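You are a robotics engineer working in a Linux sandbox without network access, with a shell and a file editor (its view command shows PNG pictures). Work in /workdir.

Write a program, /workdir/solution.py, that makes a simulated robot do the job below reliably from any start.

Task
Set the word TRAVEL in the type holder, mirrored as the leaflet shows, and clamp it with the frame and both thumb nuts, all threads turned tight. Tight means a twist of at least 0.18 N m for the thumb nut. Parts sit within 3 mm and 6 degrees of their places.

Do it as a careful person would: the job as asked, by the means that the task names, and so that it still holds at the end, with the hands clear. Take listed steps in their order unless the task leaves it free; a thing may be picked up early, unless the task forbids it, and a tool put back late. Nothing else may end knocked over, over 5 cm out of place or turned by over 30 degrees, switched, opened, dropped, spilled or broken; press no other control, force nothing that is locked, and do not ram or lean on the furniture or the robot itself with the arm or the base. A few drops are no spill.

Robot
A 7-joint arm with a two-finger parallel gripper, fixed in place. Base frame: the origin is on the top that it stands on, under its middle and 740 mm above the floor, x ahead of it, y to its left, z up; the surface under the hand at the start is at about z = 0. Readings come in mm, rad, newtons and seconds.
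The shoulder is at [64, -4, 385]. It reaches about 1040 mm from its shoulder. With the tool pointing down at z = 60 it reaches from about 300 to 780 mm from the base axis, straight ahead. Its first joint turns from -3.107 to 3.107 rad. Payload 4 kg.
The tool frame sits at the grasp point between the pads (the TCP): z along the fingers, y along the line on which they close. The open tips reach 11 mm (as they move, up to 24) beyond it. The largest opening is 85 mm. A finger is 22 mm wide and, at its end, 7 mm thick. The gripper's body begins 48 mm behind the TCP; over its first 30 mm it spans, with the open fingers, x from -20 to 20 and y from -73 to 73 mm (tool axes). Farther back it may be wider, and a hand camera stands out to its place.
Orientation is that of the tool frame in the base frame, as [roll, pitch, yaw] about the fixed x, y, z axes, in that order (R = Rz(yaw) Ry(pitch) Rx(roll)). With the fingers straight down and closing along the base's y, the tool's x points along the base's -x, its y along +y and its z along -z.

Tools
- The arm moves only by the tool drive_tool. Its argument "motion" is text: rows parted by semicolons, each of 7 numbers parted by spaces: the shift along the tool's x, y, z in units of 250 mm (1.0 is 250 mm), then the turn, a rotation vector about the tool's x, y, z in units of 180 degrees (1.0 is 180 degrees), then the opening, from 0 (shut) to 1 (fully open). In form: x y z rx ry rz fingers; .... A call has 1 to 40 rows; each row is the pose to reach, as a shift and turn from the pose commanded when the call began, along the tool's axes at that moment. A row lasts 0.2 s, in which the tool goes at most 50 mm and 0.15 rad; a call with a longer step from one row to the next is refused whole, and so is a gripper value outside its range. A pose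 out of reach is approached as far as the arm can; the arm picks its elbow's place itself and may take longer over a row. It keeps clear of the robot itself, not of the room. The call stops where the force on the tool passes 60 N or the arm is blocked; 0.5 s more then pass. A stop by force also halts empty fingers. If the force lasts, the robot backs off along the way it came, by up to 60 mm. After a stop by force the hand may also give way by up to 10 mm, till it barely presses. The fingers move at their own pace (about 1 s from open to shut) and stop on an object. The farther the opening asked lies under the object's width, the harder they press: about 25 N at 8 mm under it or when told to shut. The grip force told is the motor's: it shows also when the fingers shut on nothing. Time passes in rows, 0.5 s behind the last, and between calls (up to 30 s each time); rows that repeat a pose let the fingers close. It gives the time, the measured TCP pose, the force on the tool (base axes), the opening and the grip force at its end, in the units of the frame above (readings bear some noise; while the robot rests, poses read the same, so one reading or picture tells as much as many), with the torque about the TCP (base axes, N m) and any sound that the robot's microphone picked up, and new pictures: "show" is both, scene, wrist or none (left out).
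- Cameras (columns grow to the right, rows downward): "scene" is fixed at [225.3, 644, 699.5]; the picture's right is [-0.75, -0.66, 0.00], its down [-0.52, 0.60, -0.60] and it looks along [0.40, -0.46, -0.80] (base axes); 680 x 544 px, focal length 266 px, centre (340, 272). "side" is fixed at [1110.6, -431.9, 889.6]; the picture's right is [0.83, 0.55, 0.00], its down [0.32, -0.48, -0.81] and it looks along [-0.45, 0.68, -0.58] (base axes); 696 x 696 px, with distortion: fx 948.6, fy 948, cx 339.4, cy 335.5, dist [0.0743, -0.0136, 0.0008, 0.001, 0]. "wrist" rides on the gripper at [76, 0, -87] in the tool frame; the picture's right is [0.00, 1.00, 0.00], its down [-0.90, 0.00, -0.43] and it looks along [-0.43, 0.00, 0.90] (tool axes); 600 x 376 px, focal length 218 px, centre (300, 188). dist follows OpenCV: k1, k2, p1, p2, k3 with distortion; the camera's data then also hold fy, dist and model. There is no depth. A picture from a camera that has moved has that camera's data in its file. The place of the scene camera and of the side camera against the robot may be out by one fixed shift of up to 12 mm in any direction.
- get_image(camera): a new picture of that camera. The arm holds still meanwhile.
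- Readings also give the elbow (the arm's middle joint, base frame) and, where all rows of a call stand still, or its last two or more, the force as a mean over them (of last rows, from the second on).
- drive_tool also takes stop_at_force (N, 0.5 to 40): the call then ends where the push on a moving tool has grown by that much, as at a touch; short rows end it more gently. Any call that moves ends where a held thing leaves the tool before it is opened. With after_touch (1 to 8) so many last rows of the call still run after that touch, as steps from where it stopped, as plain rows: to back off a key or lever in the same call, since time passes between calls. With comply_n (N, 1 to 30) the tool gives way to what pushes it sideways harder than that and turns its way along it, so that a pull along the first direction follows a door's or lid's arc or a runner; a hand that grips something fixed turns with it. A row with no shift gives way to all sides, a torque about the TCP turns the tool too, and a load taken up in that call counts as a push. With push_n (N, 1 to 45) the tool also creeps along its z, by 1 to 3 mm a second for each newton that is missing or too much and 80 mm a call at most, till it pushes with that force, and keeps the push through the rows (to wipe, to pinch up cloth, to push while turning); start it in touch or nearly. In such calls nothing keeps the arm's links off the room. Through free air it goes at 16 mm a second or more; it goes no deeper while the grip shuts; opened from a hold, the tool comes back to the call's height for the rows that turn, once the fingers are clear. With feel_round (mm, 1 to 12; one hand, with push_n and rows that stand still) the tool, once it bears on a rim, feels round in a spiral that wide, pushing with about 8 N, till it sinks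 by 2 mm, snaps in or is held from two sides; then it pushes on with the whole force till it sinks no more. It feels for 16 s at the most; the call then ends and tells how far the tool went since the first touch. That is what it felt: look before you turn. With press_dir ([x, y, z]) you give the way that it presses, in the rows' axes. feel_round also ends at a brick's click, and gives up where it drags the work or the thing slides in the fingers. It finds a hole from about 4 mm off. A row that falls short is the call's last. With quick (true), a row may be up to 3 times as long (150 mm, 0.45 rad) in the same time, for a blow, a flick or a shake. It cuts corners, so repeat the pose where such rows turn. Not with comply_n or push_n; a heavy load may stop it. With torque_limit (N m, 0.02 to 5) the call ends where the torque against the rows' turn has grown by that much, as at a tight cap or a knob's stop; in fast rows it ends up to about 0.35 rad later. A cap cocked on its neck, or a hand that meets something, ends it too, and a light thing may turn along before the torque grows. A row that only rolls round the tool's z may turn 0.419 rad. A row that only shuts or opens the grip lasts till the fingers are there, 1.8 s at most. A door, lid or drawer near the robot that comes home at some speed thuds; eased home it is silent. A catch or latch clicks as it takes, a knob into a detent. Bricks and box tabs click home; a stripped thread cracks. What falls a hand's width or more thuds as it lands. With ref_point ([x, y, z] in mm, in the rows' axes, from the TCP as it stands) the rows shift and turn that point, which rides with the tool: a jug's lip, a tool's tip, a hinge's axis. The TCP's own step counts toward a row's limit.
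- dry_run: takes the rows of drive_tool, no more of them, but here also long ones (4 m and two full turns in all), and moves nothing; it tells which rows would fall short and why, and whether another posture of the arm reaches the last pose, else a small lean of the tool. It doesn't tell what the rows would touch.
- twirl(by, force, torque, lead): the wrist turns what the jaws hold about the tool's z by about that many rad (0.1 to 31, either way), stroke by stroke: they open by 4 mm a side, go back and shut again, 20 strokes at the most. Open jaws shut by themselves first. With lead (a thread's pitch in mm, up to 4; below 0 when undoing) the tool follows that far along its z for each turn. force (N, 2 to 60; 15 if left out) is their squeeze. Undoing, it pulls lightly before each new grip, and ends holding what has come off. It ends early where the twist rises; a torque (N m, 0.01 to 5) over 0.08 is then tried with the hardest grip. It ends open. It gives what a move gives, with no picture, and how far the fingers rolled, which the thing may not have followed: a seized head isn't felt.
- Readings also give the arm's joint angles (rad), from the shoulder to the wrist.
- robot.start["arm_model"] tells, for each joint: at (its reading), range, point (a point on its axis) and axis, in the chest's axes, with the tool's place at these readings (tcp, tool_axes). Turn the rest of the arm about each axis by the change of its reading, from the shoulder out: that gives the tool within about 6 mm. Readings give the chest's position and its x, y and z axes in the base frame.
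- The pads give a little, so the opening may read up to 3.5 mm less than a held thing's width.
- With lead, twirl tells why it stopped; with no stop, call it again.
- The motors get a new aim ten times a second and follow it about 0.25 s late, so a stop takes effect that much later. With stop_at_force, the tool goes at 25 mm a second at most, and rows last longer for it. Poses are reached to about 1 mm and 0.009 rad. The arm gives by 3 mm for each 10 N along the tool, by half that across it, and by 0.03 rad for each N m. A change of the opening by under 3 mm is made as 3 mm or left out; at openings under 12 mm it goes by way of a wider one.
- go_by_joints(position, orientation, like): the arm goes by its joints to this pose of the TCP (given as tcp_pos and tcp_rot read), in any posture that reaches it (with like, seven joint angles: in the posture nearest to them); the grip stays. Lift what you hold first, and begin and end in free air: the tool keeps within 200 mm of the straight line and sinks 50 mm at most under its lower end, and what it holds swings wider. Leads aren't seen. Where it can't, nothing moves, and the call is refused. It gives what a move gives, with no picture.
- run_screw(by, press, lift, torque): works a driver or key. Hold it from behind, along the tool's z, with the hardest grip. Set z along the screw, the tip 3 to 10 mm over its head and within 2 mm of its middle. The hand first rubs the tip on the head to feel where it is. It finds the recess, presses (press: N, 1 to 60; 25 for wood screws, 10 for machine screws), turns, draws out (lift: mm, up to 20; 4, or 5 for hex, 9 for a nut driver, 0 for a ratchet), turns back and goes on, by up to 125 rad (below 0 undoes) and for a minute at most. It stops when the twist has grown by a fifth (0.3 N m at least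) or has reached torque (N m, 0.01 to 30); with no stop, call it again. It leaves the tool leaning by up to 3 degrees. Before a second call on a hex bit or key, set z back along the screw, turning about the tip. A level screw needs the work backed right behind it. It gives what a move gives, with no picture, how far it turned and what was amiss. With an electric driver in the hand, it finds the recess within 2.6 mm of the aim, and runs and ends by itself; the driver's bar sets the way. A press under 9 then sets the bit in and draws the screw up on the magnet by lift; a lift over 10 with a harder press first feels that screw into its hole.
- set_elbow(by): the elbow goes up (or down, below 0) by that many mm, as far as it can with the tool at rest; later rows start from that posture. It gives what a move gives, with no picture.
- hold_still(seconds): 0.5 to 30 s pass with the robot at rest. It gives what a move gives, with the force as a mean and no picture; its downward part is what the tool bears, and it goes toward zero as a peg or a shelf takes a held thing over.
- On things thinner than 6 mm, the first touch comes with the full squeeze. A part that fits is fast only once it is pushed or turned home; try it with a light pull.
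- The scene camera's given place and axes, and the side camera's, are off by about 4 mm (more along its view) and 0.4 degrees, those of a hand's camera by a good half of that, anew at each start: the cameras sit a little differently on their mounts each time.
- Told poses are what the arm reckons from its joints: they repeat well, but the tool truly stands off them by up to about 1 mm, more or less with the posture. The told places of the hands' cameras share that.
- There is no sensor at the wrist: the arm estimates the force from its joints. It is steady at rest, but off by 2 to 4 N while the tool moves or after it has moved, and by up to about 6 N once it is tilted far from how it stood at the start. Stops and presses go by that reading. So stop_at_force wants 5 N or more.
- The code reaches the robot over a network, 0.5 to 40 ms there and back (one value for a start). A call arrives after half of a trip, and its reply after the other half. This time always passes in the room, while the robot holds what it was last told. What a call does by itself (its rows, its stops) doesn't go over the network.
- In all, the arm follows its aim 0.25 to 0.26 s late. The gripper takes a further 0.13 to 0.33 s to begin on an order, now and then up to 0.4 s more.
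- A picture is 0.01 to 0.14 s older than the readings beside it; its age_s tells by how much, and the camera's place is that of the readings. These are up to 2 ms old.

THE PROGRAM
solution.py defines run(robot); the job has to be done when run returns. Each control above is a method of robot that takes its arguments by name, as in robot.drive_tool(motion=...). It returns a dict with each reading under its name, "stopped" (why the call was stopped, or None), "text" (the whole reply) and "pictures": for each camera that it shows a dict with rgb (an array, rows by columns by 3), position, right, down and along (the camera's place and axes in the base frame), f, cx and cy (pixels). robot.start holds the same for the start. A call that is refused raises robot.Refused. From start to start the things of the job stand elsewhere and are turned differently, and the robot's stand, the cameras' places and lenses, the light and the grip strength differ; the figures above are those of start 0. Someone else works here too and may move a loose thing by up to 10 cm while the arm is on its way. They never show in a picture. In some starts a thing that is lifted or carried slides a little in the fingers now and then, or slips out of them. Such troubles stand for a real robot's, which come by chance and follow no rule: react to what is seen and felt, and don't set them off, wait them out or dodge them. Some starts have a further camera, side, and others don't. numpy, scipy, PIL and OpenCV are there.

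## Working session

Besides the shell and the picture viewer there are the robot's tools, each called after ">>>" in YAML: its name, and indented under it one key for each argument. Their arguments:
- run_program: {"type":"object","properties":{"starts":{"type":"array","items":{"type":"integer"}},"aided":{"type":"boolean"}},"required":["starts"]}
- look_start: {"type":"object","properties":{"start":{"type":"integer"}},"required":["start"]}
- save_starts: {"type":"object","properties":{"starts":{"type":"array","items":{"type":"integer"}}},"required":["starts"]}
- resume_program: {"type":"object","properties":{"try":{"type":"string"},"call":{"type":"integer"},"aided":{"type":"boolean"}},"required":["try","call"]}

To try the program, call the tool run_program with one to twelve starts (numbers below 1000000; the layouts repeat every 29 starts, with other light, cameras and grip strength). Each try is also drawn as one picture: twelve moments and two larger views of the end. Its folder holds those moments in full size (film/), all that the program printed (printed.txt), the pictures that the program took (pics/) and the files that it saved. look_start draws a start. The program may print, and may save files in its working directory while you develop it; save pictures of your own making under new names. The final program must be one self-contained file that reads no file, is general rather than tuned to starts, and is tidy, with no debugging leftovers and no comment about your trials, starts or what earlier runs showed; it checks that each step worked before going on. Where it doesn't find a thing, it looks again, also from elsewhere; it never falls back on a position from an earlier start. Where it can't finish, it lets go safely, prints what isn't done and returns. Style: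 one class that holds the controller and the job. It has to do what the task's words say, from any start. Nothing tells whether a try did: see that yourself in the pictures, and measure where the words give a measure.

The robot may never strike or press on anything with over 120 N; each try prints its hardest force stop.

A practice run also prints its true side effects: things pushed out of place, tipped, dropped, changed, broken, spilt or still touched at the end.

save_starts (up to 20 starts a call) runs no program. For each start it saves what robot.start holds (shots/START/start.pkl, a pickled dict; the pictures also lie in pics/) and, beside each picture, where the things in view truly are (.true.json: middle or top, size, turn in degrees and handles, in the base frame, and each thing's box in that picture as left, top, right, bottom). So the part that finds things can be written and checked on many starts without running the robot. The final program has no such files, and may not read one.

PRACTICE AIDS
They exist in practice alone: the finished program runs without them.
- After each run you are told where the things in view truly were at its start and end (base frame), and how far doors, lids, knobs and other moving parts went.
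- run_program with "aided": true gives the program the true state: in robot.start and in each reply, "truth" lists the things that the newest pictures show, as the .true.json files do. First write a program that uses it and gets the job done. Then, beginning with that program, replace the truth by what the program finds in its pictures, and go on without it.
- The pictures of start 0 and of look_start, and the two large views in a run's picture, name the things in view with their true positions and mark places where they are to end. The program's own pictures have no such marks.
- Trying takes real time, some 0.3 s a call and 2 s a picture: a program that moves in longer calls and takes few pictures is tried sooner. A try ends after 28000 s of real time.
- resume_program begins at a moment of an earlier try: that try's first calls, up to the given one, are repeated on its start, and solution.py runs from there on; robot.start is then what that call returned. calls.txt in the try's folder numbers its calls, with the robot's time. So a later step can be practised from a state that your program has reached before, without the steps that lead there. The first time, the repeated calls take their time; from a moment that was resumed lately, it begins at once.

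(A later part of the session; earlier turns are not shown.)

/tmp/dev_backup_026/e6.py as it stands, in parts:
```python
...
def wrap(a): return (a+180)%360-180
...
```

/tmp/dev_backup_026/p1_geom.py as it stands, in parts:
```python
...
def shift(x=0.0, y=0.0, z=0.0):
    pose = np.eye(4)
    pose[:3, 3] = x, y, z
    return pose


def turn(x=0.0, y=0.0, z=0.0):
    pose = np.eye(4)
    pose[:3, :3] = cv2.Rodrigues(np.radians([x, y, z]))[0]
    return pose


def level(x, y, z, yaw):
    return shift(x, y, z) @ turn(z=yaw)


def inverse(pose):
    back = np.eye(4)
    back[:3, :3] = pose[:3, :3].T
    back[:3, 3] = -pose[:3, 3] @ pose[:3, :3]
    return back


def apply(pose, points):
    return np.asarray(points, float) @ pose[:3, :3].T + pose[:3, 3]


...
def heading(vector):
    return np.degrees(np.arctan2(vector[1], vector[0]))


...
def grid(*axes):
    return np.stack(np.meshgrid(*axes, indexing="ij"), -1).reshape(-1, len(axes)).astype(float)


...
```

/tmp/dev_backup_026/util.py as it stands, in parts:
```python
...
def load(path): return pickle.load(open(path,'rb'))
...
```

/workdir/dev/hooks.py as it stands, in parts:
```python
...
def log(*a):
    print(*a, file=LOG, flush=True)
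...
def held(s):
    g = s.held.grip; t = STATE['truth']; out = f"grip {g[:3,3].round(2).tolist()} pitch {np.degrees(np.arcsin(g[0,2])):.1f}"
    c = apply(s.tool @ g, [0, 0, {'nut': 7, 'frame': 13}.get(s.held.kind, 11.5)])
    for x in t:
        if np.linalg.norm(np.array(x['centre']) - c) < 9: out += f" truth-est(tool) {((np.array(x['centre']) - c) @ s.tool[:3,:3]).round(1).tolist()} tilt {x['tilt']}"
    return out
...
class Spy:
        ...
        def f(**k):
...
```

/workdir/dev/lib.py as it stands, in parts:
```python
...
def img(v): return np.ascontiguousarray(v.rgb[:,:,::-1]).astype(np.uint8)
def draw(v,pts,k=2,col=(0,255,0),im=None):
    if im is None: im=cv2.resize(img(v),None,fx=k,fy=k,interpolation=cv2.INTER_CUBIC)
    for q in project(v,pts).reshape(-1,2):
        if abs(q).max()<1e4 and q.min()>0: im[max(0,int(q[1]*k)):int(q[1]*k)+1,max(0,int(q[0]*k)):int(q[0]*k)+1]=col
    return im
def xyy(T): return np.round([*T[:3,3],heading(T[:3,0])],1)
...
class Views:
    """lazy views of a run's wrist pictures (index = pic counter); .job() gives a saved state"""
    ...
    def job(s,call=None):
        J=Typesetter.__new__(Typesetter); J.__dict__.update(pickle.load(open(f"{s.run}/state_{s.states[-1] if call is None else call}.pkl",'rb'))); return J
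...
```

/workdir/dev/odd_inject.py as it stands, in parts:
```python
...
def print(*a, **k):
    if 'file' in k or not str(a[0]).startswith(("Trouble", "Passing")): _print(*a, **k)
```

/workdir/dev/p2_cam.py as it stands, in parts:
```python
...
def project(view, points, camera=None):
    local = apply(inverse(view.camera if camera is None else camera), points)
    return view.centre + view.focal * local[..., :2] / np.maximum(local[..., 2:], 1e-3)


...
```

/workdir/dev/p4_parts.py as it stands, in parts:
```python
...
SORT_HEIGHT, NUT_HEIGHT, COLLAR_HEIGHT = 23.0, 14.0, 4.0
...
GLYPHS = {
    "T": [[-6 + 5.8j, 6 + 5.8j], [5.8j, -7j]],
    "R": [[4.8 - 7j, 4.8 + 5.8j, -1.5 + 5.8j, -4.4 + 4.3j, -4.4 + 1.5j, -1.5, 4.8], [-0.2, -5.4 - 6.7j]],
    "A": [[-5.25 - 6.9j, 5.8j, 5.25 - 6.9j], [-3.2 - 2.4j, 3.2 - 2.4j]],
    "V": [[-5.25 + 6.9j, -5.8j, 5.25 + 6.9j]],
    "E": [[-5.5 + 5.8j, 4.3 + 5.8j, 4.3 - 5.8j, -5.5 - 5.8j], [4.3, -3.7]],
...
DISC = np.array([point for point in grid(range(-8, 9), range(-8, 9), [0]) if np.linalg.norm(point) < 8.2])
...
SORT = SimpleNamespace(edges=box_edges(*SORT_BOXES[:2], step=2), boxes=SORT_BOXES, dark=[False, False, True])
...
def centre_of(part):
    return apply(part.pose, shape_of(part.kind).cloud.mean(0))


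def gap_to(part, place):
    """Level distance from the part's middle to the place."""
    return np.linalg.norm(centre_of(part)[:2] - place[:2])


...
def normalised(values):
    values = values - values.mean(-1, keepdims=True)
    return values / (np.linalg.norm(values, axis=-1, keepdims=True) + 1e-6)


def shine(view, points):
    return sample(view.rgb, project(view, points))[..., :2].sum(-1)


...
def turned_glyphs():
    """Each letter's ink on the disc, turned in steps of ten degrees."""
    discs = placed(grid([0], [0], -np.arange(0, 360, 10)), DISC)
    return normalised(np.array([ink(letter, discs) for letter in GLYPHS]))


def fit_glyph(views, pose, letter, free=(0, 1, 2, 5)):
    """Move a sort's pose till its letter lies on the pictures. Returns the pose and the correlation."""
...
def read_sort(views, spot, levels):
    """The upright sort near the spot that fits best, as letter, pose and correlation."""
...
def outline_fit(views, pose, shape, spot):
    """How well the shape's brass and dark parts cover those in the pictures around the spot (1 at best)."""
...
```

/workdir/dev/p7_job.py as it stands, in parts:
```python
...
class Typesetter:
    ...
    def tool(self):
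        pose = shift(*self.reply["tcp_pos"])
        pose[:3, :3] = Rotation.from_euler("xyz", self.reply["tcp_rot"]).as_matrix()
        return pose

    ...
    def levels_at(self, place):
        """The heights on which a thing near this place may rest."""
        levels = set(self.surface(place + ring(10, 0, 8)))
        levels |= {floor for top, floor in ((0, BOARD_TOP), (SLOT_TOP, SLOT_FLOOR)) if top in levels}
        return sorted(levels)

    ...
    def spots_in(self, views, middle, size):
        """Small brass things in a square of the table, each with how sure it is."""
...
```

```bash
cd /workdir && cat dev/p4_parts.py | sed -n 1,140p
```

```text
# ---------------------------------------------------------------- the loose parts

WORD = "TRAVEL"
SORT_HEIGHT, NUT_HEIGHT, COLLAR_HEIGHT = 23.0, 14.0, 4.0

# Centre lines of the mirrored letters as seen from above, as x + iy. F and K are the spare sorts.
GLYPHS = {
    "T": [[-6 + 5.8j, 6 + 5.8j], [5.8j, -7j]],
    "R": [[4.8 - 7j, 4.8 + 5.8j, -1.5 + 5.8j, -4.4 + 4.3j, -4.4 + 1.5j, -1.5, 4.8], [-0.2, -5.4 - 6.7j]],
    "A": [[-5.25 - 6.9j, 5.8j, 5.25 - 6.9j], [-3.2 - 2.4j, 3.2 - 2.4j]],
    "V": [[-5.25 + 6.9j, -5.8j, 5.25 + 6.9j]],
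    "E": [[-5.5 + 5.8j, 4.3 + 5.8j, 4.3 - 5.8j, -5.5 - 5.8j], [4.3, -3.7]],
    "L": [[4.3 + 7j, 4.3 - 5.8j, -5.5 - 5.8j]],
    "F": [[-5.5 + 5.8j, 4.3 + 5.8j, 4.3 - 7j], [4.3, -3.7]],
    "K": [[4.8 + 7j, 4.8 - 7j], [4.8 - 0.7j, -5.6 + 6.5j], [1 + 1.7j, -5.4 - 6.7j]],
}
FACE = grid(spread(-6.8, 6.8, 0.5), spread(-7.3, 7.3, 0.5), [SORT_HEIGHT])
DISC = np.array([point for point in grid(range(-8, 9), range(-8, 9), [0]) if np.linalg.norm(point) < 8.2])


def box_edges(*boxes, step=2.5):
    rows = []
    for corners in boxes:
        for axis, (i, j) in product(range(3), product((0, 1), repeat=2)):
            a = np.roll([corners[0, axis], corners[i, axis - 2], corners[j, axis - 1]], axis)
            line = outline([a, a + np.eye(3)[axis] * (corners[1] - corners[0])], step=step)
            rows.append(line[:len(line) // 2])
    return np.vstack(rows)


SORT_BOXES = [box(8, 10, (0, 16)), box(7.4, 8.2, (14, 20.5)), box(7.1, 7.6, (20, 21.8))]
SORT = SimpleNamespace(edges=box_edges(*SORT_BOXES[:2], step=2), boxes=SORT_BOXES, dark=[False, False, True])

# A nut is a knurled disc with a collar on its underside.
NUT_BOXES = ([box(x, y, (COLLAR_HEIGHT, NUT_HEIGHT)) for x, y in ((12.7, 4), (10.8, 8), (8, 10.8), (4, 12.7))]
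             + [box(x, y, (0, COLLAR_HEIGHT)) for x, y in ((7.4, 4), (4, 7.4))])
NUT_TOP = [circle(12.95, NUT_HEIGHT, 32), circle(3.0, NUT_HEIGHT, 20)]
NUT_BOTTOM = [circle(12.95, COLLAR_HEIGHT, 32), circle(8.0, 0, 16), circle(3.2, 0, 20)]
NUT, NUT_UPSIDE_DOWN, NUT_ON_RIM = (SimpleNamespace(edges=outline(*circles), boxes=NUT_BOXES, dark=[False] * 6)
                                    for circles in (NUT_TOP, NUT_BOTTOM, NUT_TOP + NUT_BOTTOM))
FLAT_NUTS = [(NUT, shift()), (NUT_UPSIDE_DOWN, shift(z=NUT_HEIGHT) @ turn(x=180))]

FRAME_BOXES = ([box(59.5, span, (22, 26)) for span in ((-18, -8.7), (8.7, 18))]
               + [box(sorted((side * a, side * b)), 18, z) for side in (-1, 1)
                  for a, b, z in ((50, 59.5, (22, 26)), (55, 59.5, (0, 26)), (55, 110, (0, 5)))])
FRAME = SimpleNamespace(
    edges=outline(rectangle(59.5, 18, 26), rectangle(50, 8.7, 26),
                  *[rectangle(span, 18, z) for span in ((-110, -56), (56, 110)) for z in (0, 5)],
                  *[circle(3.7, 5, 12, x) for x in (-STUD_X, STUD_X)]),
    boxes=FRAME_BOXES)
LUMP = SimpleNamespace(boxes=[box(x, y, (0, 29)) for x, y in ((15, 7), (11, 11), (7, 15))])
SORT.cloud, NUT.cloud, FRAME.cloud, LUMP.cloud = (skin(shape.boxes, 4) for shape in (SORT, NUT, FRAME, LUMP))


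def shape_of(kind):
    """Kinds are a letter, "sort" (letter unread), "nut", "frame", "spot" (not looked at yet) and "other"."""
    return {"nut": NUT, "frame": FRAME, "spot": LUMP, "other": LUMP}.get(kind, SORT)


def centre_of(part):
    return apply(part.pose, shape_of(part.kind).cloud.mean(0))


def gap_to(part, place):
    """Level distance from the part's middle to the place."""
    return np.linalg.norm(centre_of(part)[:2] - place[:2])


def seat_x(index):
    """Where along the slot the word's letter belongs: the first at the +X end, as the type prints mirrored."""
    return 16.1 * (2.5 - index)


def upright(part):
    return part.pose[2, 2] > 0.9


def ink(letter, points):
    """How much of the letter's raised stroke lies at these points of a sort's face."""
    points, cover = points[..., 0] + 1j * points[..., 1], 0.0
    for stroke in GLYPHS[letter]:
        for a, b in zip(stroke, stroke[1:]):
            local = (points - a) * abs(b - a) / (b - a)
            depth = np.minimum(1.2 - abs(local.imag), np.minimum(local.real, abs(b - a) - local.real))
            cover = cover + np.clip(0.5 + depth, 0, 1)
    return np.minimum(cover, 1)


def normalised(values):
    values = values - values.mean(-1, keepdims=True)
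    return values / (np.linalg.norm(values, axis=-1, keepdims=True) + 1e-6)


def shine(view, points):
    return sample(view.rgb, project(view, points))[..., :2].sum(-1)


@lru_cache(maxsize=None)
def turned_glyphs():
    """Each letter's ink on the disc, turned in steps of ten degrees."""
    discs = placed(grid([0], [0], -np.arange(0, 360, 10)), DISC)
    return normalised(np.array([ink(letter, discs) for letter in GLYPHS]))


def fit_glyph(views, pose, letter, free=(0, 1, 2, 5)):
    """Move a sort's pose till its letter lies on the pictures. Returns the pose and the correlation."""
    wanted = normalised(ink(letter, FACE))

    def misfit(there):
        return np.concatenate([normalised(shine(view, apply(there, FACE))) - wanted for view in views])

    ways = np.eye(6)[list(free)] * [0.3, 0.3, 0.5, 2, 2, 2]
    for _ in range(8):
        face = pose @ shift(z=SORT_HEIGHT)
        down = shift(z=-SORT_HEIGHT)
        slopes = np.stack([misfit(face @ nudge(way) @ down) - misfit(face @ nudge(-way) @ down) for way in ways], 1) / 2
        steps = np.linalg.solve(slopes.T @ slopes + 1e-5 * np.eye(len(ways)), -slopes.T @ misfit(pose))
        pose = face @ nudge(steps.clip(-3, 3) @ ways) @ down
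    return pose, 1 - 0.5 * np.sum(misfit(pose) ** 2) / len(views)


def read_sort(views, spot, levels):
    """The upright sort near the spot that fits best, as letter, pose and correlation."""
    places = grid(spot[0] + np.arange(-11, 12), spot[1] + np.arange(-11, 12), levels)
    patches = sum(normalised(shine(view, places[:, None] + DISC + [0, 0, SORT_HEIGHT])) for view in views)
    scores = patches @ turned_glyphs().transpose(0, 2, 1)
    fits = []
    for index in np.argsort(-scores.max((1, 2)))[:4]:
        place, yaw = np.unravel_index(scores[index].argmax(), scores[index].shape)
        letter = list(GLYPHS)[index]
        fits.append((letter, *fit_glyph(views, level(*places[place], 10 * yaw), letter)))
    return max(fits, key=lambda fit: fit[2])


def against_wood(view, wood):
    """The picture's redness, yellowness and brightness less the table's, which is brighter in a patch of sun."""
    red, yellow, bright = np.moveaxis(view.colour - wood, -1, 0)
    return red, yellow, bright - np.maximum(view.surround - wood[2], 0)
```

```bash
cd /workdir && cat > /tmp/h.py <<'E'
exec(open('/workdir/dev/lib.py').read())
ims=[]
for run,picks in (('040_start231',[0,5,6,8]),('040_start237',[0,1])):
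    H=pickle.load(open(f'/workdir/runs/{run}/held.pkl','rb')); V=Views(run)
    print([(h['pic'],h['kind']) for h in H])
    for k in picks:
        h=H[k]; v=V[h['pic']]
        pose=h['tool']@h['grip']
        im=draw(v,apply(pose,SORT.cloud[::5]) if False else apply(pose,grid([-8,8],[-10,10],[23])),k=3)
        q=project(v,apply(pose,[[0,0,23]])).reshape(-1)*3
        x,y=int(q[0]),int(q[1]); ims.append(im[max(0,y-150):y+150,x-200:x+200])
ims=[cv2.resize(i,(400,300)) for i in ims]
cv2.imwrite('/tmp/a.png',np.vstack([np.hstack(ims[:3]),np.hstack(ims[3:6])]))
E
python /tmp/h.py
```

```text
[(26, 'T'), (31, 'R'), (48, 'A'), (53, 'V'), (58, 'E'), (63, 'L'), (68, 'L'), (73, 'L'), (82, 'L'), (91, 'frame'), (92, 'frame'), (93, 'frame'), (94, 'frame'), (101, 'nut'), (102, 'nut'), (120, 'nut'), (121, 'nut'), (122, 'nut')]
[(22, 'T'), (35, 'T'), (46, 'R'), (51, 'A'), (56, 'V'), (65, 'E'), (70, 'L'), (77, 'frame'), (82, 'nut'), (83, 'nut'), (94, 'nut'), (95, 'nut')]
```

View /tmp/a.png

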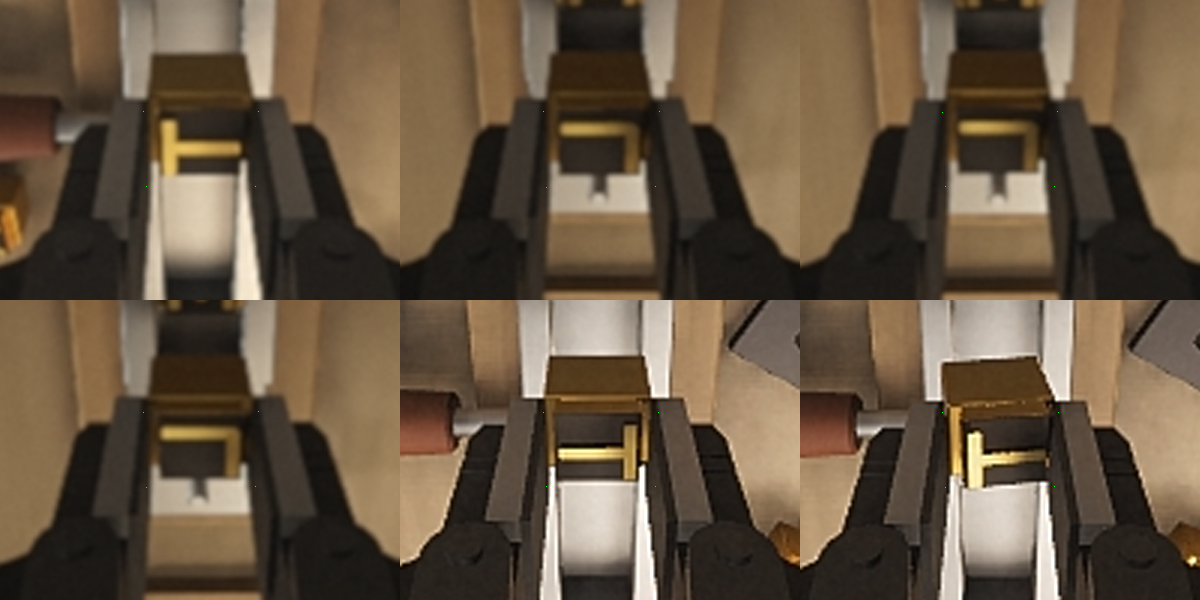

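```bash
cd /workdir && cat > /tmp/h.py <<'E'
exec(open('/workdir/dev/lib.py').read())
run='040_start231'
H=pickle.load(open(f'/workdir/runs/{run}/held.pkl','rb')); V=Views(run)
for h in H[:9]:
    v=V[h['pic']]; pose=h['tool']@h['grip']
    starts=[shift(*(x*v.tool[:3,0]))@pose for x in (0,-3,3,-6,6)]
    fits=[fit_glyph([v],s,h['kind'],(0,1)) for s in starts]
    print(h['kind'],h['grip'][:3,3].round(1),[( (inverse(h['tool'])@p)[:2,3].round(1).tolist(),round(s,2)) for p,s in fits])
run='040_start237'; V=Views(run); J=V.job()
vs=[V[20],V[21]]
place=np.array([218.3,453.5,14.5])
for pl in (place,np.array([215,450,14.5]),np.array([213,447,14.5])):
    k,p,s=read_sort(vs,pl,[0,6]); print(k,xyy(p),s)
p,s=fit_glyph(vs,level(215,450,6,-30),'T'); print(xyy(p),s)
ims=[]
for v in vs:
    q=project(v,[[215,450,29]]).reshape(-1); x,y=int(q[0]),int(q[1])
    ims.append(cv2.resize(img(v)[y-35:y+35,x-35:x+35],None,fx=7,fy=7,interpolation=cv2.INTER_CUBIC))
cv2.imwrite('/tmp/a.png',np.hstack(ims))
E
python /tmp/h.py
```

```text
T [ 5.3  0.  33.9] [([5.9, 0.1], np.float64(0.77)), ([5.9, 0.1], np.float64(0.77)), ([5.9, 0.1], np.float64(0.77)), ([-2.1, 0.1], np.float64(0.4)), ([11.4, 0.3], np.float64(0.01))]
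R [ 5.6  0.  33.9] [([6.0, -0.4], np.float64(0.74)), ([5.9, -0.3], np.float64(0.74)), ([6.0, -0.4], np.float64(0.74)), ([-1.8, -0.7], np.float64(0.18)), ([12.9, 0.9], np.float64(0.17))]
A [ 5.4  0.  33.8] [([4.4, -0.5], np.float64(0.9)), ([4.4, -0.5], np.float64(0.9)), ([5.8, -0.6], np.float64(0.48)), ([1.9, -0.0], np.float64(0.17)), ([11.9, -0.3], np.float64(-0.12))]
V [ 5.1  0.  33.9] [([4.3, -0.5], np.float64(0.75)), ([4.3, -0.5], np.float64(0.75)), ([9.2, 0.0], np.float64(-0.16)), ([-2.8, -1.0], np.float64(0.01)), ([12.2, -0.6], np.float64(0.04))]
E [-5.5 -0.  33.7] [([-6.9, 0.8], np.float64(0.84)), ([-6.9, 0.8], np.float64(0.84)), ([-3.3, 0.8], np.float64(0.2)), ([-10.9, 0.8], np.float64(0.32)), ([-2.1, 0.7], np.float64(0.1))]
L [ 5.4  0.  33.6] [([5.9, -0.3], np.float64(0.49)), ([2.9, 0.5], np.float64(-0.14)), ([6.0, -0.3], np.float64(0.49)), ([1.4, 0.7], np.float64(-0.14)), ([11.7, -0.7], np.float64(-0.14))]
L [ 5.5  0.  34.1] [([6.3, -0.3], np.float64(0.46)), ([2.0, 0.6], np.float64(-0.15)), ([6.3, -0.3], np.float64(0.46)), ([1.7, 0.7], np.float64(-0.15)), ([12.7, -1.0], np.float64(-0.02))]
L [ 5.4  0.  33.9] [([6.3, -0.3], np.float64(0.45)), ([1.9, 0.7], np.float64(-0.16)), ([6.3, -0.3], np.float64(0.45)), ([1.5, 0.8], np.float64(-0.15)), ([11.8, -0.6], np.float64(-0.15))]
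L [ 5.1  0.  33.5] [([4.8, -0.1], np.float64(0.59)), ([4.8, -0.1], np.float64(0.59)), ([8.3, -0.4], np.float64(-0.1)), ([0.4, 0.9], np.float64(-0.14)), ([11.3, -0.9], np.float64(-0.06))]
T [215.4 449.2   6.3 -30.5] 0.9010286547520776
T [215.4 449.2   6.3 -30.5] 0.9010937613732353
T [215.4 449.2   6.3 -30.5] 0.9010937613732353
[215.4 449.2   6.3 -30.5] 0.9010737889316573
```

View /tmp/a.png

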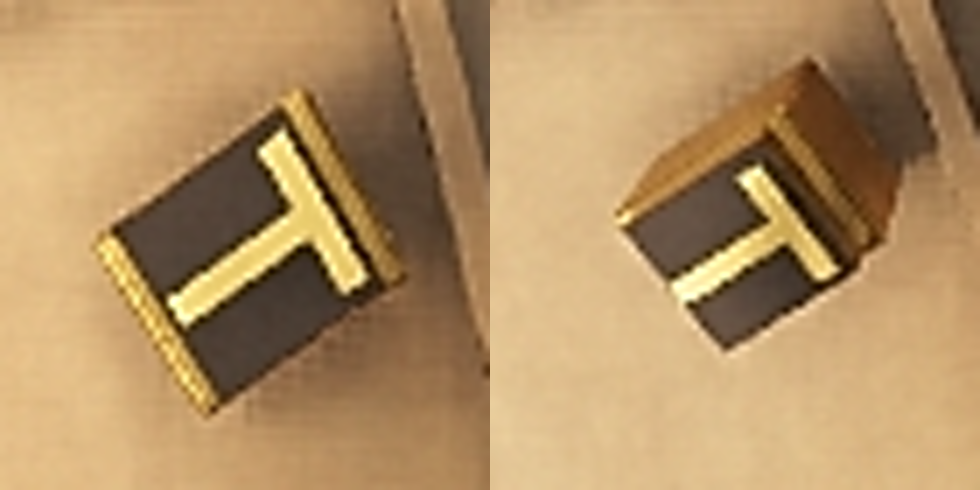

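```bash
cd /workdir && cat > /tmp/h.py <<'E'
exec(open('/workdir/dev/lib.py').read())
run='040_start237'; V=Views(run); J=V.job(19)
vs=[V[20],V[21]]
place=np.array([218.3,453.5,14.5])
spots=[s for s in J.spots_in(vs,place,90) if gap_to(s,place)<48]
for s in spots:
    c=centre_of(s); print(c,J.levels_at(c)); k,p,sc=read_sort(vs,c,J.levels_at(c)); print(k,xyy(p),sc)
    spot=c; levels=J.levels_at(c)
    places = grid(spot[0] + np.arange(-11, 12), spot[1] + np.arange(-11, 12), levels)
    patches = sum(normalised(shine(view, places[:, None] + DISC + [0, 0, SORT_HEIGHT])) for view in vs)
    scores = patches @ turned_glyphs().transpose(0, 2, 1)
    print(scores[0].max(0).round(2))
p,s=fit_glyph(vs,level(213.9,446.5,6,149.3),'T'); print(xyy(p),s)
E
python /tmp/h.py; sed -n 140,245p dev/p4_parts.py; cat dev/regress.py
```

```text
[218.3 453.5  14.5] [np.float64(0.0), 6.0]
T [215.4 449.2   6.3 -30.5] 0.9010286547520776
[0.45 0.42 0.56 0.67 0.81 0.93 0.98 0.83 0.85 0.8  0.69 0.67 0.82 1.06 1.42 1.56 1.35 1.02 0.79 0.65 0.74 0.82 0.86 0.81 0.92 0.8  0.71 0.65 0.54 0.43 0.45 0.74 1.25 1.57 1.32 0.8 ]
[213.9 446.5   5.9 149.3] 0.864470452875024
    return red, yellow, bright - np.maximum(view.surround - wood[2], 0)


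def brass_and_dark(view, wood):
    """Two pictures, from 0 to 1: of brass (yellower than the table, or a pale glint) and of other dark things."""
    red, yellow, bright = against_wood(view, wood)
    glint = np.minimum((bright - 0.25) / 0.1, (-red - 0.06) / 0.03) * (yellow > -0.15)
    brass = np.clip(np.maximum((yellow - 0.14) / 0.14, glint), 0, 1)
    return np.dstack([brass, np.clip((-bright - 0.5) / 0.25, 0, 1) * (1 - brass)]).astype(np.float32)


def outline_fit(views, pose, shape, spot):
    """How well the shape's brass and dark parts cover those in the pictures around the spot (1 at best)."""
    cost, area = 0.0, 0
    points = grid(spread(-26, 26, 0.8), spread(-26, 26, 0.8), [0]) + spot
    around = np.array([np.min(shape.boxes, (0, 1)) - 5, np.max(shape.boxes, (0, 1)) + 5])
    for view in views:
        brass, dark = sample(view.stuff, project(view, points)).T
        eye = apply(inverse(pose), view.camera[:3, 3])
        far = eye + 2 * (apply(inverse(pose), points) - eye)
        depth = np.array([ray_entry(eye, far, corners) for corners in shape.boxes])
        on, near = np.isfinite(depth.min(0)), np.isfinite(ray_entry(eye, far, around))
        face = on & np.array(shape.dark)[depth.argmin(0)]
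        telling = np.clip(0.5 - 1.6 * dark[~near].mean(), 0, 0.4)  # beside the frame or the holder, dark tells nothing
        cost += np.select([face, on, near], [1 - dark - 0.7 * brass, 1 - brass + dark, brass + telling * dark]).sum()
        area += on.sum()
    return 1 - cost / max(area, 1)


def fit_nut(views, spot, levels):
    """The flat nut near the spot that fits best, either side up: as shape, pose and score."""
    fits = [(shape, *fit_edges(views, shift(*spot[:2], z) @ rest, shape, (10, 6, 3, 2, 2), (0, 1, 2)))
            for z in levels for shape, rest in FLAT_NUTS]
    shape, pose, _, share = max(fits, key=lambda fit: fit[3])
    return shape, pose, share + outline_fit(views, pose, shape, apply(pose, [0, 0, 8])).clip(0.5)


def fit_fallen(views, spot, z):
    """A sort on its side or face, or a nut on its rim or flat, near the spot: as kind, pose and score."""
    rests = [(SORT, shift(-10.5, 0, 8) @ turn(y=90), 3), (SORT, shift(0, 10.5, 10) @ turn(x=90), 4),
             (SORT, shift(z=SORT_HEIGHT) @ turn(x=180), 5), (NUT_ON_RIM, shift(0, 8, 13) @ turn(x=90), 4)]
    fits = []
    for (shape, rest, axis), yaw in [*product(rests, range(0, 360, 20)), *[((*flat, 5), 0) for flat in FLAT_NUTS]]:
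        pose, _, share = fit_edges(views, level(*spot, z, yaw) @ rest, shape, (6, 4, 3, 2), (0, 1, 2, axis))
        if (pose @ inverse(rest))[2, 3] > -3:
            score = outline_fit(views, pose, shape, [*spot, z + 10]) + 0.2 * share
            fits.append(("sort" if shape is SORT else "nut", pose, score))
    return max(fits, key=lambda fit: fit[2], default=(None, None, 0.0))


def plain_wood(view, wood):
    """1 where the picture shows nothing but the table."""
    red, yellow, bright = np.moveaxis(cv2.GaussianBlur(view.colour, (0, 0), 1.0) - wood, -1, 0)
    slope = np.hypot(*np.gradient(bright))
    return ((abs(red) < 0.11) & (yellow > -0.08) & (yellow < 0.14) & (slope < 0.025)).astype(np.float32)


def map_table(views, images, points, leaflet):
    """The images' mean value at each of the points, over the views that show it; NaN where none does."""
    total, count = np.zeros(len(points)), np.zeros(len(points))
    for view, image in zip(views, images):
        eye = view.camera[:3, 3]
        seen = in_sight(view, points) & (np.linalg.norm(points[:, :2] - eye[:2], axis=1) < 1.3 * eye[2])
        seen[seen] = ~behind_leaflet(leaflet, eye, points[seen])
        total += seen * sample(image, project(view, points))
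        count += seen
    return total / np.where(count > 0, count, np.nan)


WARMTH = np.array([1.0, 2.0, 1.0])


def frame_scores(view, poses, z):
    """How much each pose looks like the frame: dark grey rails and feet, with lighter and warmer wood around."""
    feet = [grid(xs, [-11, 11], [z + 5]) for xs in ([-104, -80], [80, 104])]
    rails = [grid([-35, 0, 35], [y], [z + 26]) for y in (-13.5, 13.5)]
    sides = [grid([-100, 100], [y], [z + 5]) for y in (-28, 28)]
    ends = [grid([x], [-8, 8], [z + 5]) for x in (-120, 120)]
    dark, light = ([probe(view, poses, points) @ WARMTH for points in group] for group in (feet + rails, sides + ends))
    return np.nan_to_num(np.sort(light, 0)[:2].mean(0) - np.max(dark, 0)) * np.isfinite(light).all(0)


def frame_shows(views, pose):
    """Whether both of the frame's feet, at this pose, are clearly darker than what lies beside them."""
    def shades(xs, ys):
        points = apply(pose, grid(xs, ys, [5]))
        return np.concatenate([sample(view.colour[..., 2], project(view, points)) for view in views])

    return all(np.median(shades(xs, [-10, 0, 10])) < np.percentile(shades(xs, [-30, 30]), 75) - 0.25
               for xs in (spread(66, 78, 4), spread(-78, -66, 4)))


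def find_frame(view, wood, leaflet, z):
    """The best pose for the frame lying at the height z in this view, and its score."""
    eye, grey = view.camera[:3, 3], np.dstack(against_wood(view, wood)) @ WARMTH < -0.65
    spots = ground(view, np.argwhere(grey & view.free)[:, ::-1] + 0.5, z + 26)
    spots = spots[~behind_leaflet(leaflet, eye, spots) & (np.linalg.norm((spots - eye)[:, :2], axis=1) < 400)]
    if not len(spots):
        return None, 0.0
    poses = poses_through(spots, (0, -13.5, 0), 7)
    best = poses[frame_scores(view, poses, z).argmax()]
    poses = best + grid(spread(-10, 10, 2), spread(-10, 10, 2), spread(-4, 4, 1))
    scores = frame_scores(view, poses, z)
    x, y, yaw = poses[scores >= scores.max() - 0.08].mean(0)
    pose, _, share = fit_edges([view], level(x, y, z, yaw), FRAME, (6, 3, 2))
    return pose, share * min(scores.max(), 1)
exec(open('/workdir/dev/lib.py').read())
import re
from multiprocessing import Pool
def one(run):
    out=[]
    try: V=Views(run)
    except Exception as e: return out
    L=open(V.run+'/log.txt').read().split('\n')
    if not L[0].startswith('locate_holder'): return out
    J=V.job(V.states[1]); H=J.holder
    first=True; found=[]
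    for i,l in enumerate(L):
        m=re.match(r' *survey \[.*pic=(\d+)',l)
        if m and first:
            first=False; k=int(m[1]); vs=[V[j] for j in range(k+1,k+8)]
            spots=J.spots_in(vs,apply(H,WORK_AREA.mean(0)),560); frames=J.frames_in(vs,0.3)
        m=re.match(r' *examine \[\[(.*?)\]\].*pic=(\d+)',l)
        if not m: continue
        n=re.match(r' *-> \[<(\w+) \[(.*?)\] ([-\d.]+)>',L[i+1])
        if not n or n[1] not in list(GLYPHS)+['nut']: continue
        k=int(m[2]); p=apply(H,np.array(eval(n[2]),float)); vs=[V[k+1],V[k+2]]
        sp=sorted(J.spots_in(vs,np.array(eval(m[1])),90),key=lambda s:gap_to(s,p))
        r=J.recognise(vs,centre_of(sp[0])) if sp else None
        if r is None or r[0]!=n[1] or np.linalg.norm(r[1][:3,3]-p)>0.7: out.append(f"{run} {k} {n[1]} {n[2]} now {r and (r[0],xyy(inverse(H)@r[1]),r[1][2,2].round())}")
    import layouts
    s=int(run.split('start')[1]); T=layouts.things(s%29 if s%29!=14 else 43)
    sure=[]
    for t in T:
        if 'sort' in t['name'] and 'letter' in t['name'] or t['name']=='thumb nut':
            c=np.array(t['centre']); q=[x.sure for x in spots if gap_to(x,c)<18]; sure.append(max(q,default=0))
    out.append(f"{run} least {np.sort(sure)[:3]} n>0.15 {sum(x.sure>0.15 for x in spots)} of {len(sure)} frames {len(frames)} {xyy(inverse(H)@frames[0]) if frames else ''}")
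    return out
if __name__=='__main__':
    runs=[r for r in sorted(os.listdir('runs')) if r[:3] in sys.argv[1:]]
    with Pool(2) as P:
        for r in P.imap(one,runs): print('\n'.join(r),flush=True)
```

```bash
cd /workdir && cat > dev/fliptest.py <<'E'
exec(open('/workdir/dev/lib.py').read())
import re
from multiprocessing import Pool
def one(run):
    out=[]
    try: V=Views(run)
    except Exception as e: return out
    L=open(V.run+'/log.txt').read().split('\n')
    if not L[0].startswith('locate_holder'): return out
    J=V.job(V.states[1]); H=J.holder
    for i,l in enumerate(L):
        m=re.match(r' *examine \[\[(.*?)\]\].*pic=(\d+)',l)
        if not m: continue
        n=re.match(r' *-> \[<(\w+) \[(.*?)\] ([-\d.]+)>',L[i+1])
        if not n or n[1] not in GLYPHS: continue
        k=int(m[2]); P=H@level(*eval(n[2]),float(n[3])); vs=[V[k+1],V[k+2]]
        spot=P[:3,3]; levels=J.levels_at(spot)
        places = grid(spot[0] + np.arange(-11, 12), spot[1] + np.arange(-11, 12), levels)
        patches = sum(normalised(shine(view, places[:, None] + DISC + [0, 0, SORT_HEIGHT])) for view in vs)
        scores = patches @ turned_glyphs().transpose(0, 2, 1)
        c=[]
        for li,letter in enumerate(GLYPHS):
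            s=scores[li].copy()
            for _ in range(2):
                place,yaw=np.unravel_index(s.argmax(),s.shape); c.append((s.max(),letter,place,yaw))
                s[:,np.arange(yaw-4,yaw+5)%36]=-9
        c.sort(key=lambda x:-x[0]); rows=[]
        for cs,letter,place,yaw in c[:5]:
            p,s=fit_glyph(vs,level(*places[place],10*yaw),letter)
            o=outline_fit(vs,p,SORT,apply(p,[0,0,12]))
            same=letter==n[1] and abs(wrap(heading(p[:3,0])-heading(P[:3,0])))<10
            rows.append((same,letter,cs,s,o))
        out.append((run,k,n[1],rows))
    return out
if __name__=='__main__':
    runs=[r for r in sorted(os.listdir('runs')) if r[:3] in sys.argv[1:]]
    with Pool(2) as P: R=sum(P.map(one,runs),[])
    pickle.dump(R,open('/tmp/flip.pkl','wb')); print(len(R))
E
time python dev/fliptest.py 030 035 036 040 && python - <<'E'
import pickle,numpy as np
R=pickle.load(open('/tmp/flip.pkl','rb'))
for w in (0,0.3,0.5,1):
    M=[]
    for run,k,l,rows in R:
        t=[r for r in rows if r[0]]; f=[r for r in rows if not r[0]]
        if not t: print('no true',run,k,l); continue
        b=max(f,key=lambda r:r[3]+w*r[4])
        M.append((max(r[3]+w*r[4] for r in t)-(b[3]+w*b[4]),run,k,l,b[1],np.round(t[0][2:],2).tolist(),np.round(b[2:],2).tolist()))
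    M.sort(); print('w',w)
    for m in M[:7]: print('  %.2f'%m[0],*m[1:])
E
```

```text
527
w 0
  -0.04 040_start237 19 T T [1.63, 0.86, 0.5] [1.49, 0.9, 0.67]
  0.07 030_start114 23 A V [1.45, 0.89, 0.58] [1.3, 0.82, 0.58]
  0.07 040_start237 32 T T [1.66, 0.86, 0.14] [1.4, 0.79, -0.01]
  0.08 036_start225 31 T T [1.67, 0.97, 0.68] [1.5, 0.9, 0.49]
  0.08 040_start230 23 A V [1.72, 0.88, 0.58] [1.57, 0.81, 0.56]
  0.08 030_start80 19 A V [1.78, 0.94, 0.57] [1.6, 0.86, 0.57]
  0.08 030_start92 41 A V [1.83, 0.95, 0.6] [1.69, 0.86, 0.59]
w 0.3
  -0.09 040_start237 19 T T [1.63, 0.86, 0.5] [1.49, 0.9, 0.67]
  0.07 030_start114 23 A V [1.45, 0.89, 0.58] [1.3, 0.82, 0.58]
  0.08 030_start80 19 A V [1.78, 0.94, 0.57] [1.6, 0.86, 0.57]
  0.08 030_start92 41 A V [1.83, 0.95, 0.6] [1.69, 0.86, 0.59]
  0.08 036_start221 43 A V [1.83, 0.94, 0.59] [1.66, 0.86, 0.59]
  0.08 030_start116 43 A V [1.89, 0.96, 0.6] [1.73, 0.88, 0.6]
  0.08 040_start230 23 A V [1.72, 0.88, 0.58] [1.57, 0.81, 0.56]
w 0.5
  -0.12 040_start237 19 T T [1.63, 0.86, 0.5] [1.49, 0.9, 0.67]
  0.07 030_start114 23 A V [1.45, 0.89, 0.58] [1.3, 0.82, 0.58]
  0.08 030_start80 19 A V [1.78, 0.94, 0.57] [1.6, 0.86, 0.57]
  0.08 036_start221 43 A V [1.83, 0.94, 0.59] [1.66, 0.86, 0.59]
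  0.08 030_start92 41 A V [1.83, 0.95, 0.6] [1.69, 0.86, 0.59]
  0.08 030_start116 43 A V [1.89, 0.96, 0.6] [1.73, 0.88, 0.6]
  0.08 030_start114 45 A V [1.19, 0.91, 0.63] [1.12, 0.83, 0.63]
w 1
  -0.21 040_start237 19 T T [1.63, 0.86, 0.5] [1.49, 0.9, 0.67]
  0.07 030_start114 23 A V [1.45, 0.89, 0.58] [1.3, 0.82, 0.58]
  0.08 036_start221 43 A V [1.83, 0.94, 0.59] [1.66, 0.86, 0.59]
  0.08 030_start92 41 A V [1.83, 0.95, 0.6] [1.69, 0.86, 0.59]
  0.08 030_start80 19 A V [1.78, 0.94, 0.57] [1.6, 0.86, 0.57]
  0.08 030_start116 47 A V [1.83, 0.97, 0.62] [1.65, 0.88, 0.62]
  0.09 030_start116 43 A V [1.89, 0.96, 0.6] [1.73, 0.88, 0.6]
real	1m12.472s
user	2m14.773s
sys	0m2.058s
```

```bash
cd /workdir && cat dev/p2_cam.py
```

```text
# ---------------------------------------------------------------- pictures

def finger_tip(opening):
    """How far the finger tips reach beyond the TCP."""
    return np.interp(opening, [20, 36, 60, 85], [24.3, 23.1, 19.0, 11.1])


def make_view(picture, tool, opening):
    """A wrist picture with its camera pose, and its colours as redness, yellowness and brightness."""
    told = shift(*picture["position"])
    axes = np.stack([picture[name] for name in ("right", "down", "along")], 1)
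    told[:3, :3] = Rotation.from_matrix(axes).as_matrix()
    rgb = np.asarray(picture["rgb"])[..., :3].astype(np.float32)
    red, green, blue = np.log(cv2.GaussianBlur(rgb, (0, 0), 0.8) + 4).transpose(2, 0, 1)
    view = SimpleNamespace(rgb=rgb, colour=np.dstack([red - green, green - blue, green]), told=told,
                           camera=told, focal=picture["f"], tool=tool, opening=opening,
                           centre=np.array([picture["cx"], picture["cy"]]))
    view.surround = np.log(cv2.medianBlur(rgb[..., 1].astype(np.uint8), 91).astype(np.float32) + 4)
    finger, palm = project(view, apply(tool, [(11, opening / 2, finger_tip(opening)), (30, 0, -48)]))
    row, column = np.indices(rgb.shape[:2])
    aside = abs(column - view.centre[0]) - abs(finger[0] - view.centre[0])
    top = finger[1] - 8 + np.clip(aside - 45, 0, 120) * 0.5
    view.free = ~((row > top) & (aside > -5)) & (row < palm[1] - 8)
    view.free[:3] = view.free[:, :3] = view.free[:, -3:] = False
    return view


def project(view, points, camera=None):
    local = apply(inverse(view.camera if camera is None else camera), points)
    return view.centre + view.focal * local[..., :2] / np.maximum(local[..., 2:], 1e-3)


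def ground(view, pixels, z):
    """Where the rays through these pixels meet the level z."""
    flat = (np.asarray(pixels, float) - view.centre) / view.focal
    ray = flat @ view.camera[:3, :2].T + view.camera[:3, 2]
    eye = view.camera[:3, 3]
    return eye + ray * (z - eye[2]) / np.minimum(ray[..., 2:], -1e-3)


def sample(image, pixels):
    """The image's values at these pixels, which may come in an array of any shape."""
    flat = np.clip(pixels.reshape(-1, 2) - 0.5, -9, 9999).astype(np.float32)
    block = np.resize(flat, (len(flat) // 1024 + 1, 1024, 2))
    values = cv2.remap(image, block, None, cv2.INTER_LINEAR, borderMode=cv2.BORDER_REPLICATE)
    return values.reshape(-1, *image.shape[2:])[:len(flat)].reshape(*pixels.shape[:-1], *image.shape[2:])


def in_sight(view, points):
    return sample(view.free.astype(np.float32), project(view, points)) > 0.99


def placed(poses, points):
    """Points as they lie for each row (x, y, yaw) of the poses."""
    poses, points = np.asarray(poses, float), np.asarray(points, float)
    turned = (points[:, 0] + 1j * points[:, 1]) * np.exp(1j * np.radians(poses[:, 2:]))
    flat = turned + poses[:, :1] + 1j * poses[:, 1:2]
    return np.stack([flat.real, flat.imag, np.broadcast_to(points[:, 2], flat.shape)], -1)


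def poses_through(spots, point, step):
    """Poses (x, y, yaw) of every yaw that put a thing's point on one of the spots, which are thinned to that step."""
    spots = np.unique(np.rint(spots[:, :2] / step) * step, axis=0)
    spots = spots[::len(spots) // 4000 + 1]
    yaws = np.arange(0, 360, 4.0)
    middles = spots[:, None] - placed(grid([0], [0], yaws), [point])[:, 0, :2]
    return np.column_stack([middles.reshape(-1, 2), np.tile(yaws, len(spots))])


def probe(view, poses, points):
    """Mean colour at a group of points for each of the poses; NaN where the group is mostly out of sight."""
    world = placed(poses, points)
    seen = in_sight(view, world)
    total = (sample(view.colour, project(view, world)) * seen[..., None]).sum(1)
    return total / np.where(seen.mean(1) >= 0.5, seen.sum(1), np.nan)[:, None]


def match_edges(view, pose, shape, reach):
    """Pair the shape's visible edge points with edges in the picture, up to reach pixels away.

    Returns the points, the pixels found for them, the edges' normals and the share that was found.
    """
    world = apply(pose, shape.edges[:, :3])
    eye = apply(inverse(pose), view.camera[:3, 3])
    edges = shape.edges[in_sight(view, world) & ~hidden(eye, shape.edges[:, :3], shape.boxes)]
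    if len(edges) < 4:
        return np.zeros((0, 3)), np.zeros((0, 2)), np.zeros((0, 2)), 0.0
    at = project(view, apply(pose, edges[:, :3]))
    along = project(view, apply(pose, edges[:, :3] + 0.1 * edges[:, 3:])) - at
    along /= np.linalg.norm(along, axis=1, keepdims=True) + 1e-12
    normal = along[:, ::-1] * [1, -1]
    span = np.arange(-4 * reach - 11, 4 * reach + 12) / 4
    line = at[:, None] + normal[:, None] * span[:, None]
    profile = sum(sample(view.rgb, line + side * along[:, None]) for side in (-1, 0, 1)) / 3
    step = np.linalg.norm(profile[:, 6:] - profile[:, :-6], axis=2)
    span, each = span[3:-3], np.arange(len(at))
    expected = np.zeros(len(at))
    if reach > 2:
        slides = grid(*[np.arange(-reach, reach + 0.1, 0.5)] * 2)
        slides = slides[np.linalg.norm(slides, axis=1) <= reach]
        index = np.rint((slides @ normal.T - span[0]) * 4).astype(int)
        expected = normal @ slides[np.sqrt(step)[each, index].sum(1).argmax()]
    width = min(reach, 3)
    peak = (step * np.exp(-0.5 * ((span - expected[:, None]) / width) ** 2)).argmax(1).clip(2, len(span) - 3)
    before, top, after = step[each, peak - 2], step[each, peak], step[each, peak + 2]
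    offset = span[peak] + 0.5 * np.clip(0.5 * (before - after) / np.minimum(before - 2 * top + after, -1e-6), -1, 1)
    found = (top > 10) & (abs(offset - expected) < width)
    return edges[found, :3], (at + normal * offset[:, None])[found], normal[found], found.mean()


def nudge(values):
    return shift(*values[:3]) @ turn(*values[3:])


def fit_edges(views, pose, shape, reaches, free=(0, 1, 5), mount=None):
    """Move the pose in its free ways (shifts 0 to 2, turns 3 to 5) till the shape's edges lie on the pictures'.

    With a mount (three shifts and three turns), the camera's seat on the hand is fitted as well.
    Returns the pose, the mount and the share of the visible edge points that lie on a picture's edge.
    """
    free, share = list(free), 0.0

    def moved(x):
        values = np.zeros(6)
        values[free] = x[:len(free)]
        return pose @ nudge(values)

    def misfit(x):
        there, seat = moved(x), x[len(free):]
        errors = [((project(view, apply(there, points), view.told @ nudge(seat) if len(seat) else None) - pixels)
                   * normals).sum(1) for view, (points, pixels, normals, _) in zip(views, matches)]
        return np.concatenate(errors + [0.02 * x[:len(free)], 0.05 * seat[:3], 0.5 * seat[3:]])

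    for reach in reaches:
        matches = [match_edges(view, pose, shape, reach) for view in views]
        if sum(len(match[0]) for match in matches) < 8:
            return pose, mount, 0.0
        result = least_squares(misfit, np.r_[np.zeros(len(free)), [] if mount is None else mount],
                               loss="soft_l1" if reach > 2 else "cauchy", f_scale=0.2 * min(reach, 4), max_nfev=15)
        pose = moved(result.x)
        share = np.mean(abs(result.fun) < 0.7) * np.mean([match[3] for match in matches if match[3]])
        if mount is not None:
            mount = result.x[len(free):]
            for view in views:
                view.camera = view.told @ nudge(mount)
    return pose, mount, share
```

```bash
cd /workdir && cat > dev/heldscore.py <<'E'
exec(open('/workdir/dev/lib.py').read())
from multiprocessing import Pool
import copy
def one(run):
    out=[]
    try: V=Views(run); H=pickle.load(open(V.run+'/held.pkl','rb'))
    except Exception as e: return out
    if not open(V.run+'/log.txt').read().startswith('locate_holder'): return out
    for h in H:
        if h['kind'] not in GLYPHS: continue
        v=V[h['pic']]; v.camera=h['camera']; pose=h['tool']@h['grip']; row=[]
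        for mode in range(3):
            u=copy.copy(v)
            if mode==1: u.rgb=v.rgb-v.rgb[...,2:]
            if mode==2: u.rgb=v.rgb-0.7*v.rgb[...,2:]
            r=[]
            for P in (pose,pose@turn(z=180)):
                starts=[shift(*(x*h['tool'][:3,0]))@P for x in (0,-3,3,-6,6)]
                p,s=max((fit_glyph([u],st,h['kind'],(0,1)) for st in starts),key=lambda f:f[1])
                r+=[s,*(inverse(h['tool'])@p)[:2,3]]
            row.append(r)
        out.append((run,h['pic'],h['kind'],np.array(row)))
    return out
if __name__=='__main__':
    runs=[r for r in sorted(os.listdir('runs')) if r[:3] in sys.argv[1:]]
    with Pool(2) as P: R=sum(P.map(one,runs),[])
    pickle.dump(R,open('/tmp/held.pkl','wb')); print(len(R))
E
time python dev/heldscore.py 024 025 030 035 036 040 && python - <<'E'
import pickle,numpy as np
np.set_printoptions(suppress=True,precision=2,linewidth=200)
R=pickle.load(open('/tmp/held.pkl','rb'))
for m in range(3):
    print('mode',m)
    for l in 'TRAVEL':
        A=np.array([r[3][m] for r in R if r[2]==l]); B=np.array([r[3][0] for r in R if r[2]==l])
        print(' ',l,len(A),'true',np.sort(A[:,0])[:4],'med %.2f'%np.median(A[:,0]),'flip',np.sort(A[:,3])[-3:],'dx',np.percentile(A[:,1]-B[:,1],[0,5,50,95,100]))
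for r in sorted(R,key=lambda r:r[3][1,0])[:8]: print(r[:3],r[3][:,0],r[3][:,3])
E
```

```text
357
mode 0
  T 59 true [0.39 0.67 0.69 0.76] med 0.80 flip [0.52 0.53 0.69] dx [0. 0. 0. 0. 0.]
  R 58 true [0.74 0.74 0.74 0.76] med 0.82 flip [0.52 0.53 0.53] dx [0. 0. 0. 0. 0.]
  A 58 true [0.9  0.91 0.91 0.92] med 0.95 flip [0.37 0.39 0.4 ] dx [0. 0. 0. 0. 0.]
  V 58 true [0.7  0.7  0.75 0.75] med 0.79 flip [0.52 0.52 0.53] dx [0. 0. 0. 0. 0.]
  E 57 true [0.66 0.7  0.71 0.71] med 0.78 flip [0.5 0.5 0.5] dx [0. 0. 0. 0. 0.]
  L 67 true [0.45 0.46 0.49 0.57] med 0.73 flip [0.68 0.68 0.7 ] dx [0. 0. 0. 0. 0.]
mode 1
  T 59 true [0.49 0.87 0.88 0.92] med 0.94 flip [0.71 0.72 0.96] dx [-0.49 -0.37 -0.21 -0.12 -0.03]
  R 58 true [0.88 0.89 0.9  0.9 ] med 0.93 flip [0.5  0.5  0.52] dx [-0.2  -0.19 -0.1   0.13  0.23]
  A 58 true [0.87 0.89 0.9  0.9 ] med 0.94 flip [0.38 0.38 0.55] dx [-0.03 -0.02  0.03  0.06  0.1 ]
  V 58 true [0.79 0.83 0.83 0.84] med 0.94 flip [0.58 0.6  0.61] dx [-0.25 -0.21 -0.14  0.    0.02]
  E 57 true [0.78 0.78 0.8  0.8 ] med 0.94 flip [0.53 0.54 0.55] dx [-0.73 -0.53 -0.3  -0.08 -0.05]
  L 67 true [0.8  0.81 0.82 0.83] med 0.94 flip [0.69 0.7  0.71] dx [-0.8  -0.41 -0.25 -0.08 -0.03]
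mode 2
  T 59 true [0.47 0.81 0.89 0.89] med 0.93 flip [0.68 0.71 0.89] dx [-0.36 -0.28 -0.19 -0.12 -0.02]
  R 58 true [0.85 0.88 0.88 0.88] med 0.92 flip [0.51 0.51 0.53] dx [-0.19 -0.18 -0.12  0.02  0.07]
  A 58 true [0.91 0.92 0.92 0.93] med 0.96 flip [0.37 0.37 0.51] dx [-0.02 -0.01  0.01  0.02  0.03]
  V 58 true [0.81 0.85 0.86 0.87] med 0.92 flip [0.63 0.63 0.64] dx [-0.21 -0.17 -0.13 -0.    0.01]
  E 57 true [0.81 0.81 0.83 0.83] med 0.91 flip [0.52 0.52 0.53] dx [-0.56 -0.47 -0.32 -0.03 -0.02]
  L 67 true [0.7  0.71 0.74 0.81] med 0.90 flip [0.68 0.71 0.71] dx [-0.69 -0.34 -0.22 -0.03  0.01]
('040_start237', 22, 'T') [0.39 0.49 0.47] [0.69 0.96 0.89]
('040_start231', 58, 'E') [0.84 0.78 0.81] [0.33 0.28 0.3 ]
('025_start69', 88, 'E') [0.84 0.78 0.81] [0.36 0.28 0.31]
('036_start225', 49, 'V') [0.82 0.79 0.81] [0.38 0.46 0.39]
('035_start205', 68, 'E') [0.86 0.8  0.83] [0.31 0.24 0.27]
('040_start236', 57, 'L') [0.84 0.8  0.83] [0.49 0.44 0.46]
('025_start60', 86, 'E') [0.85 0.8  0.83] [0.34 0.28 0.31]
('036_start214', 54, 'E') [0.86 0.8  0.84] [0.32 0.24 0.28]
real	0m34.524s
user	0m58.842s
sys	0m1.169s
```

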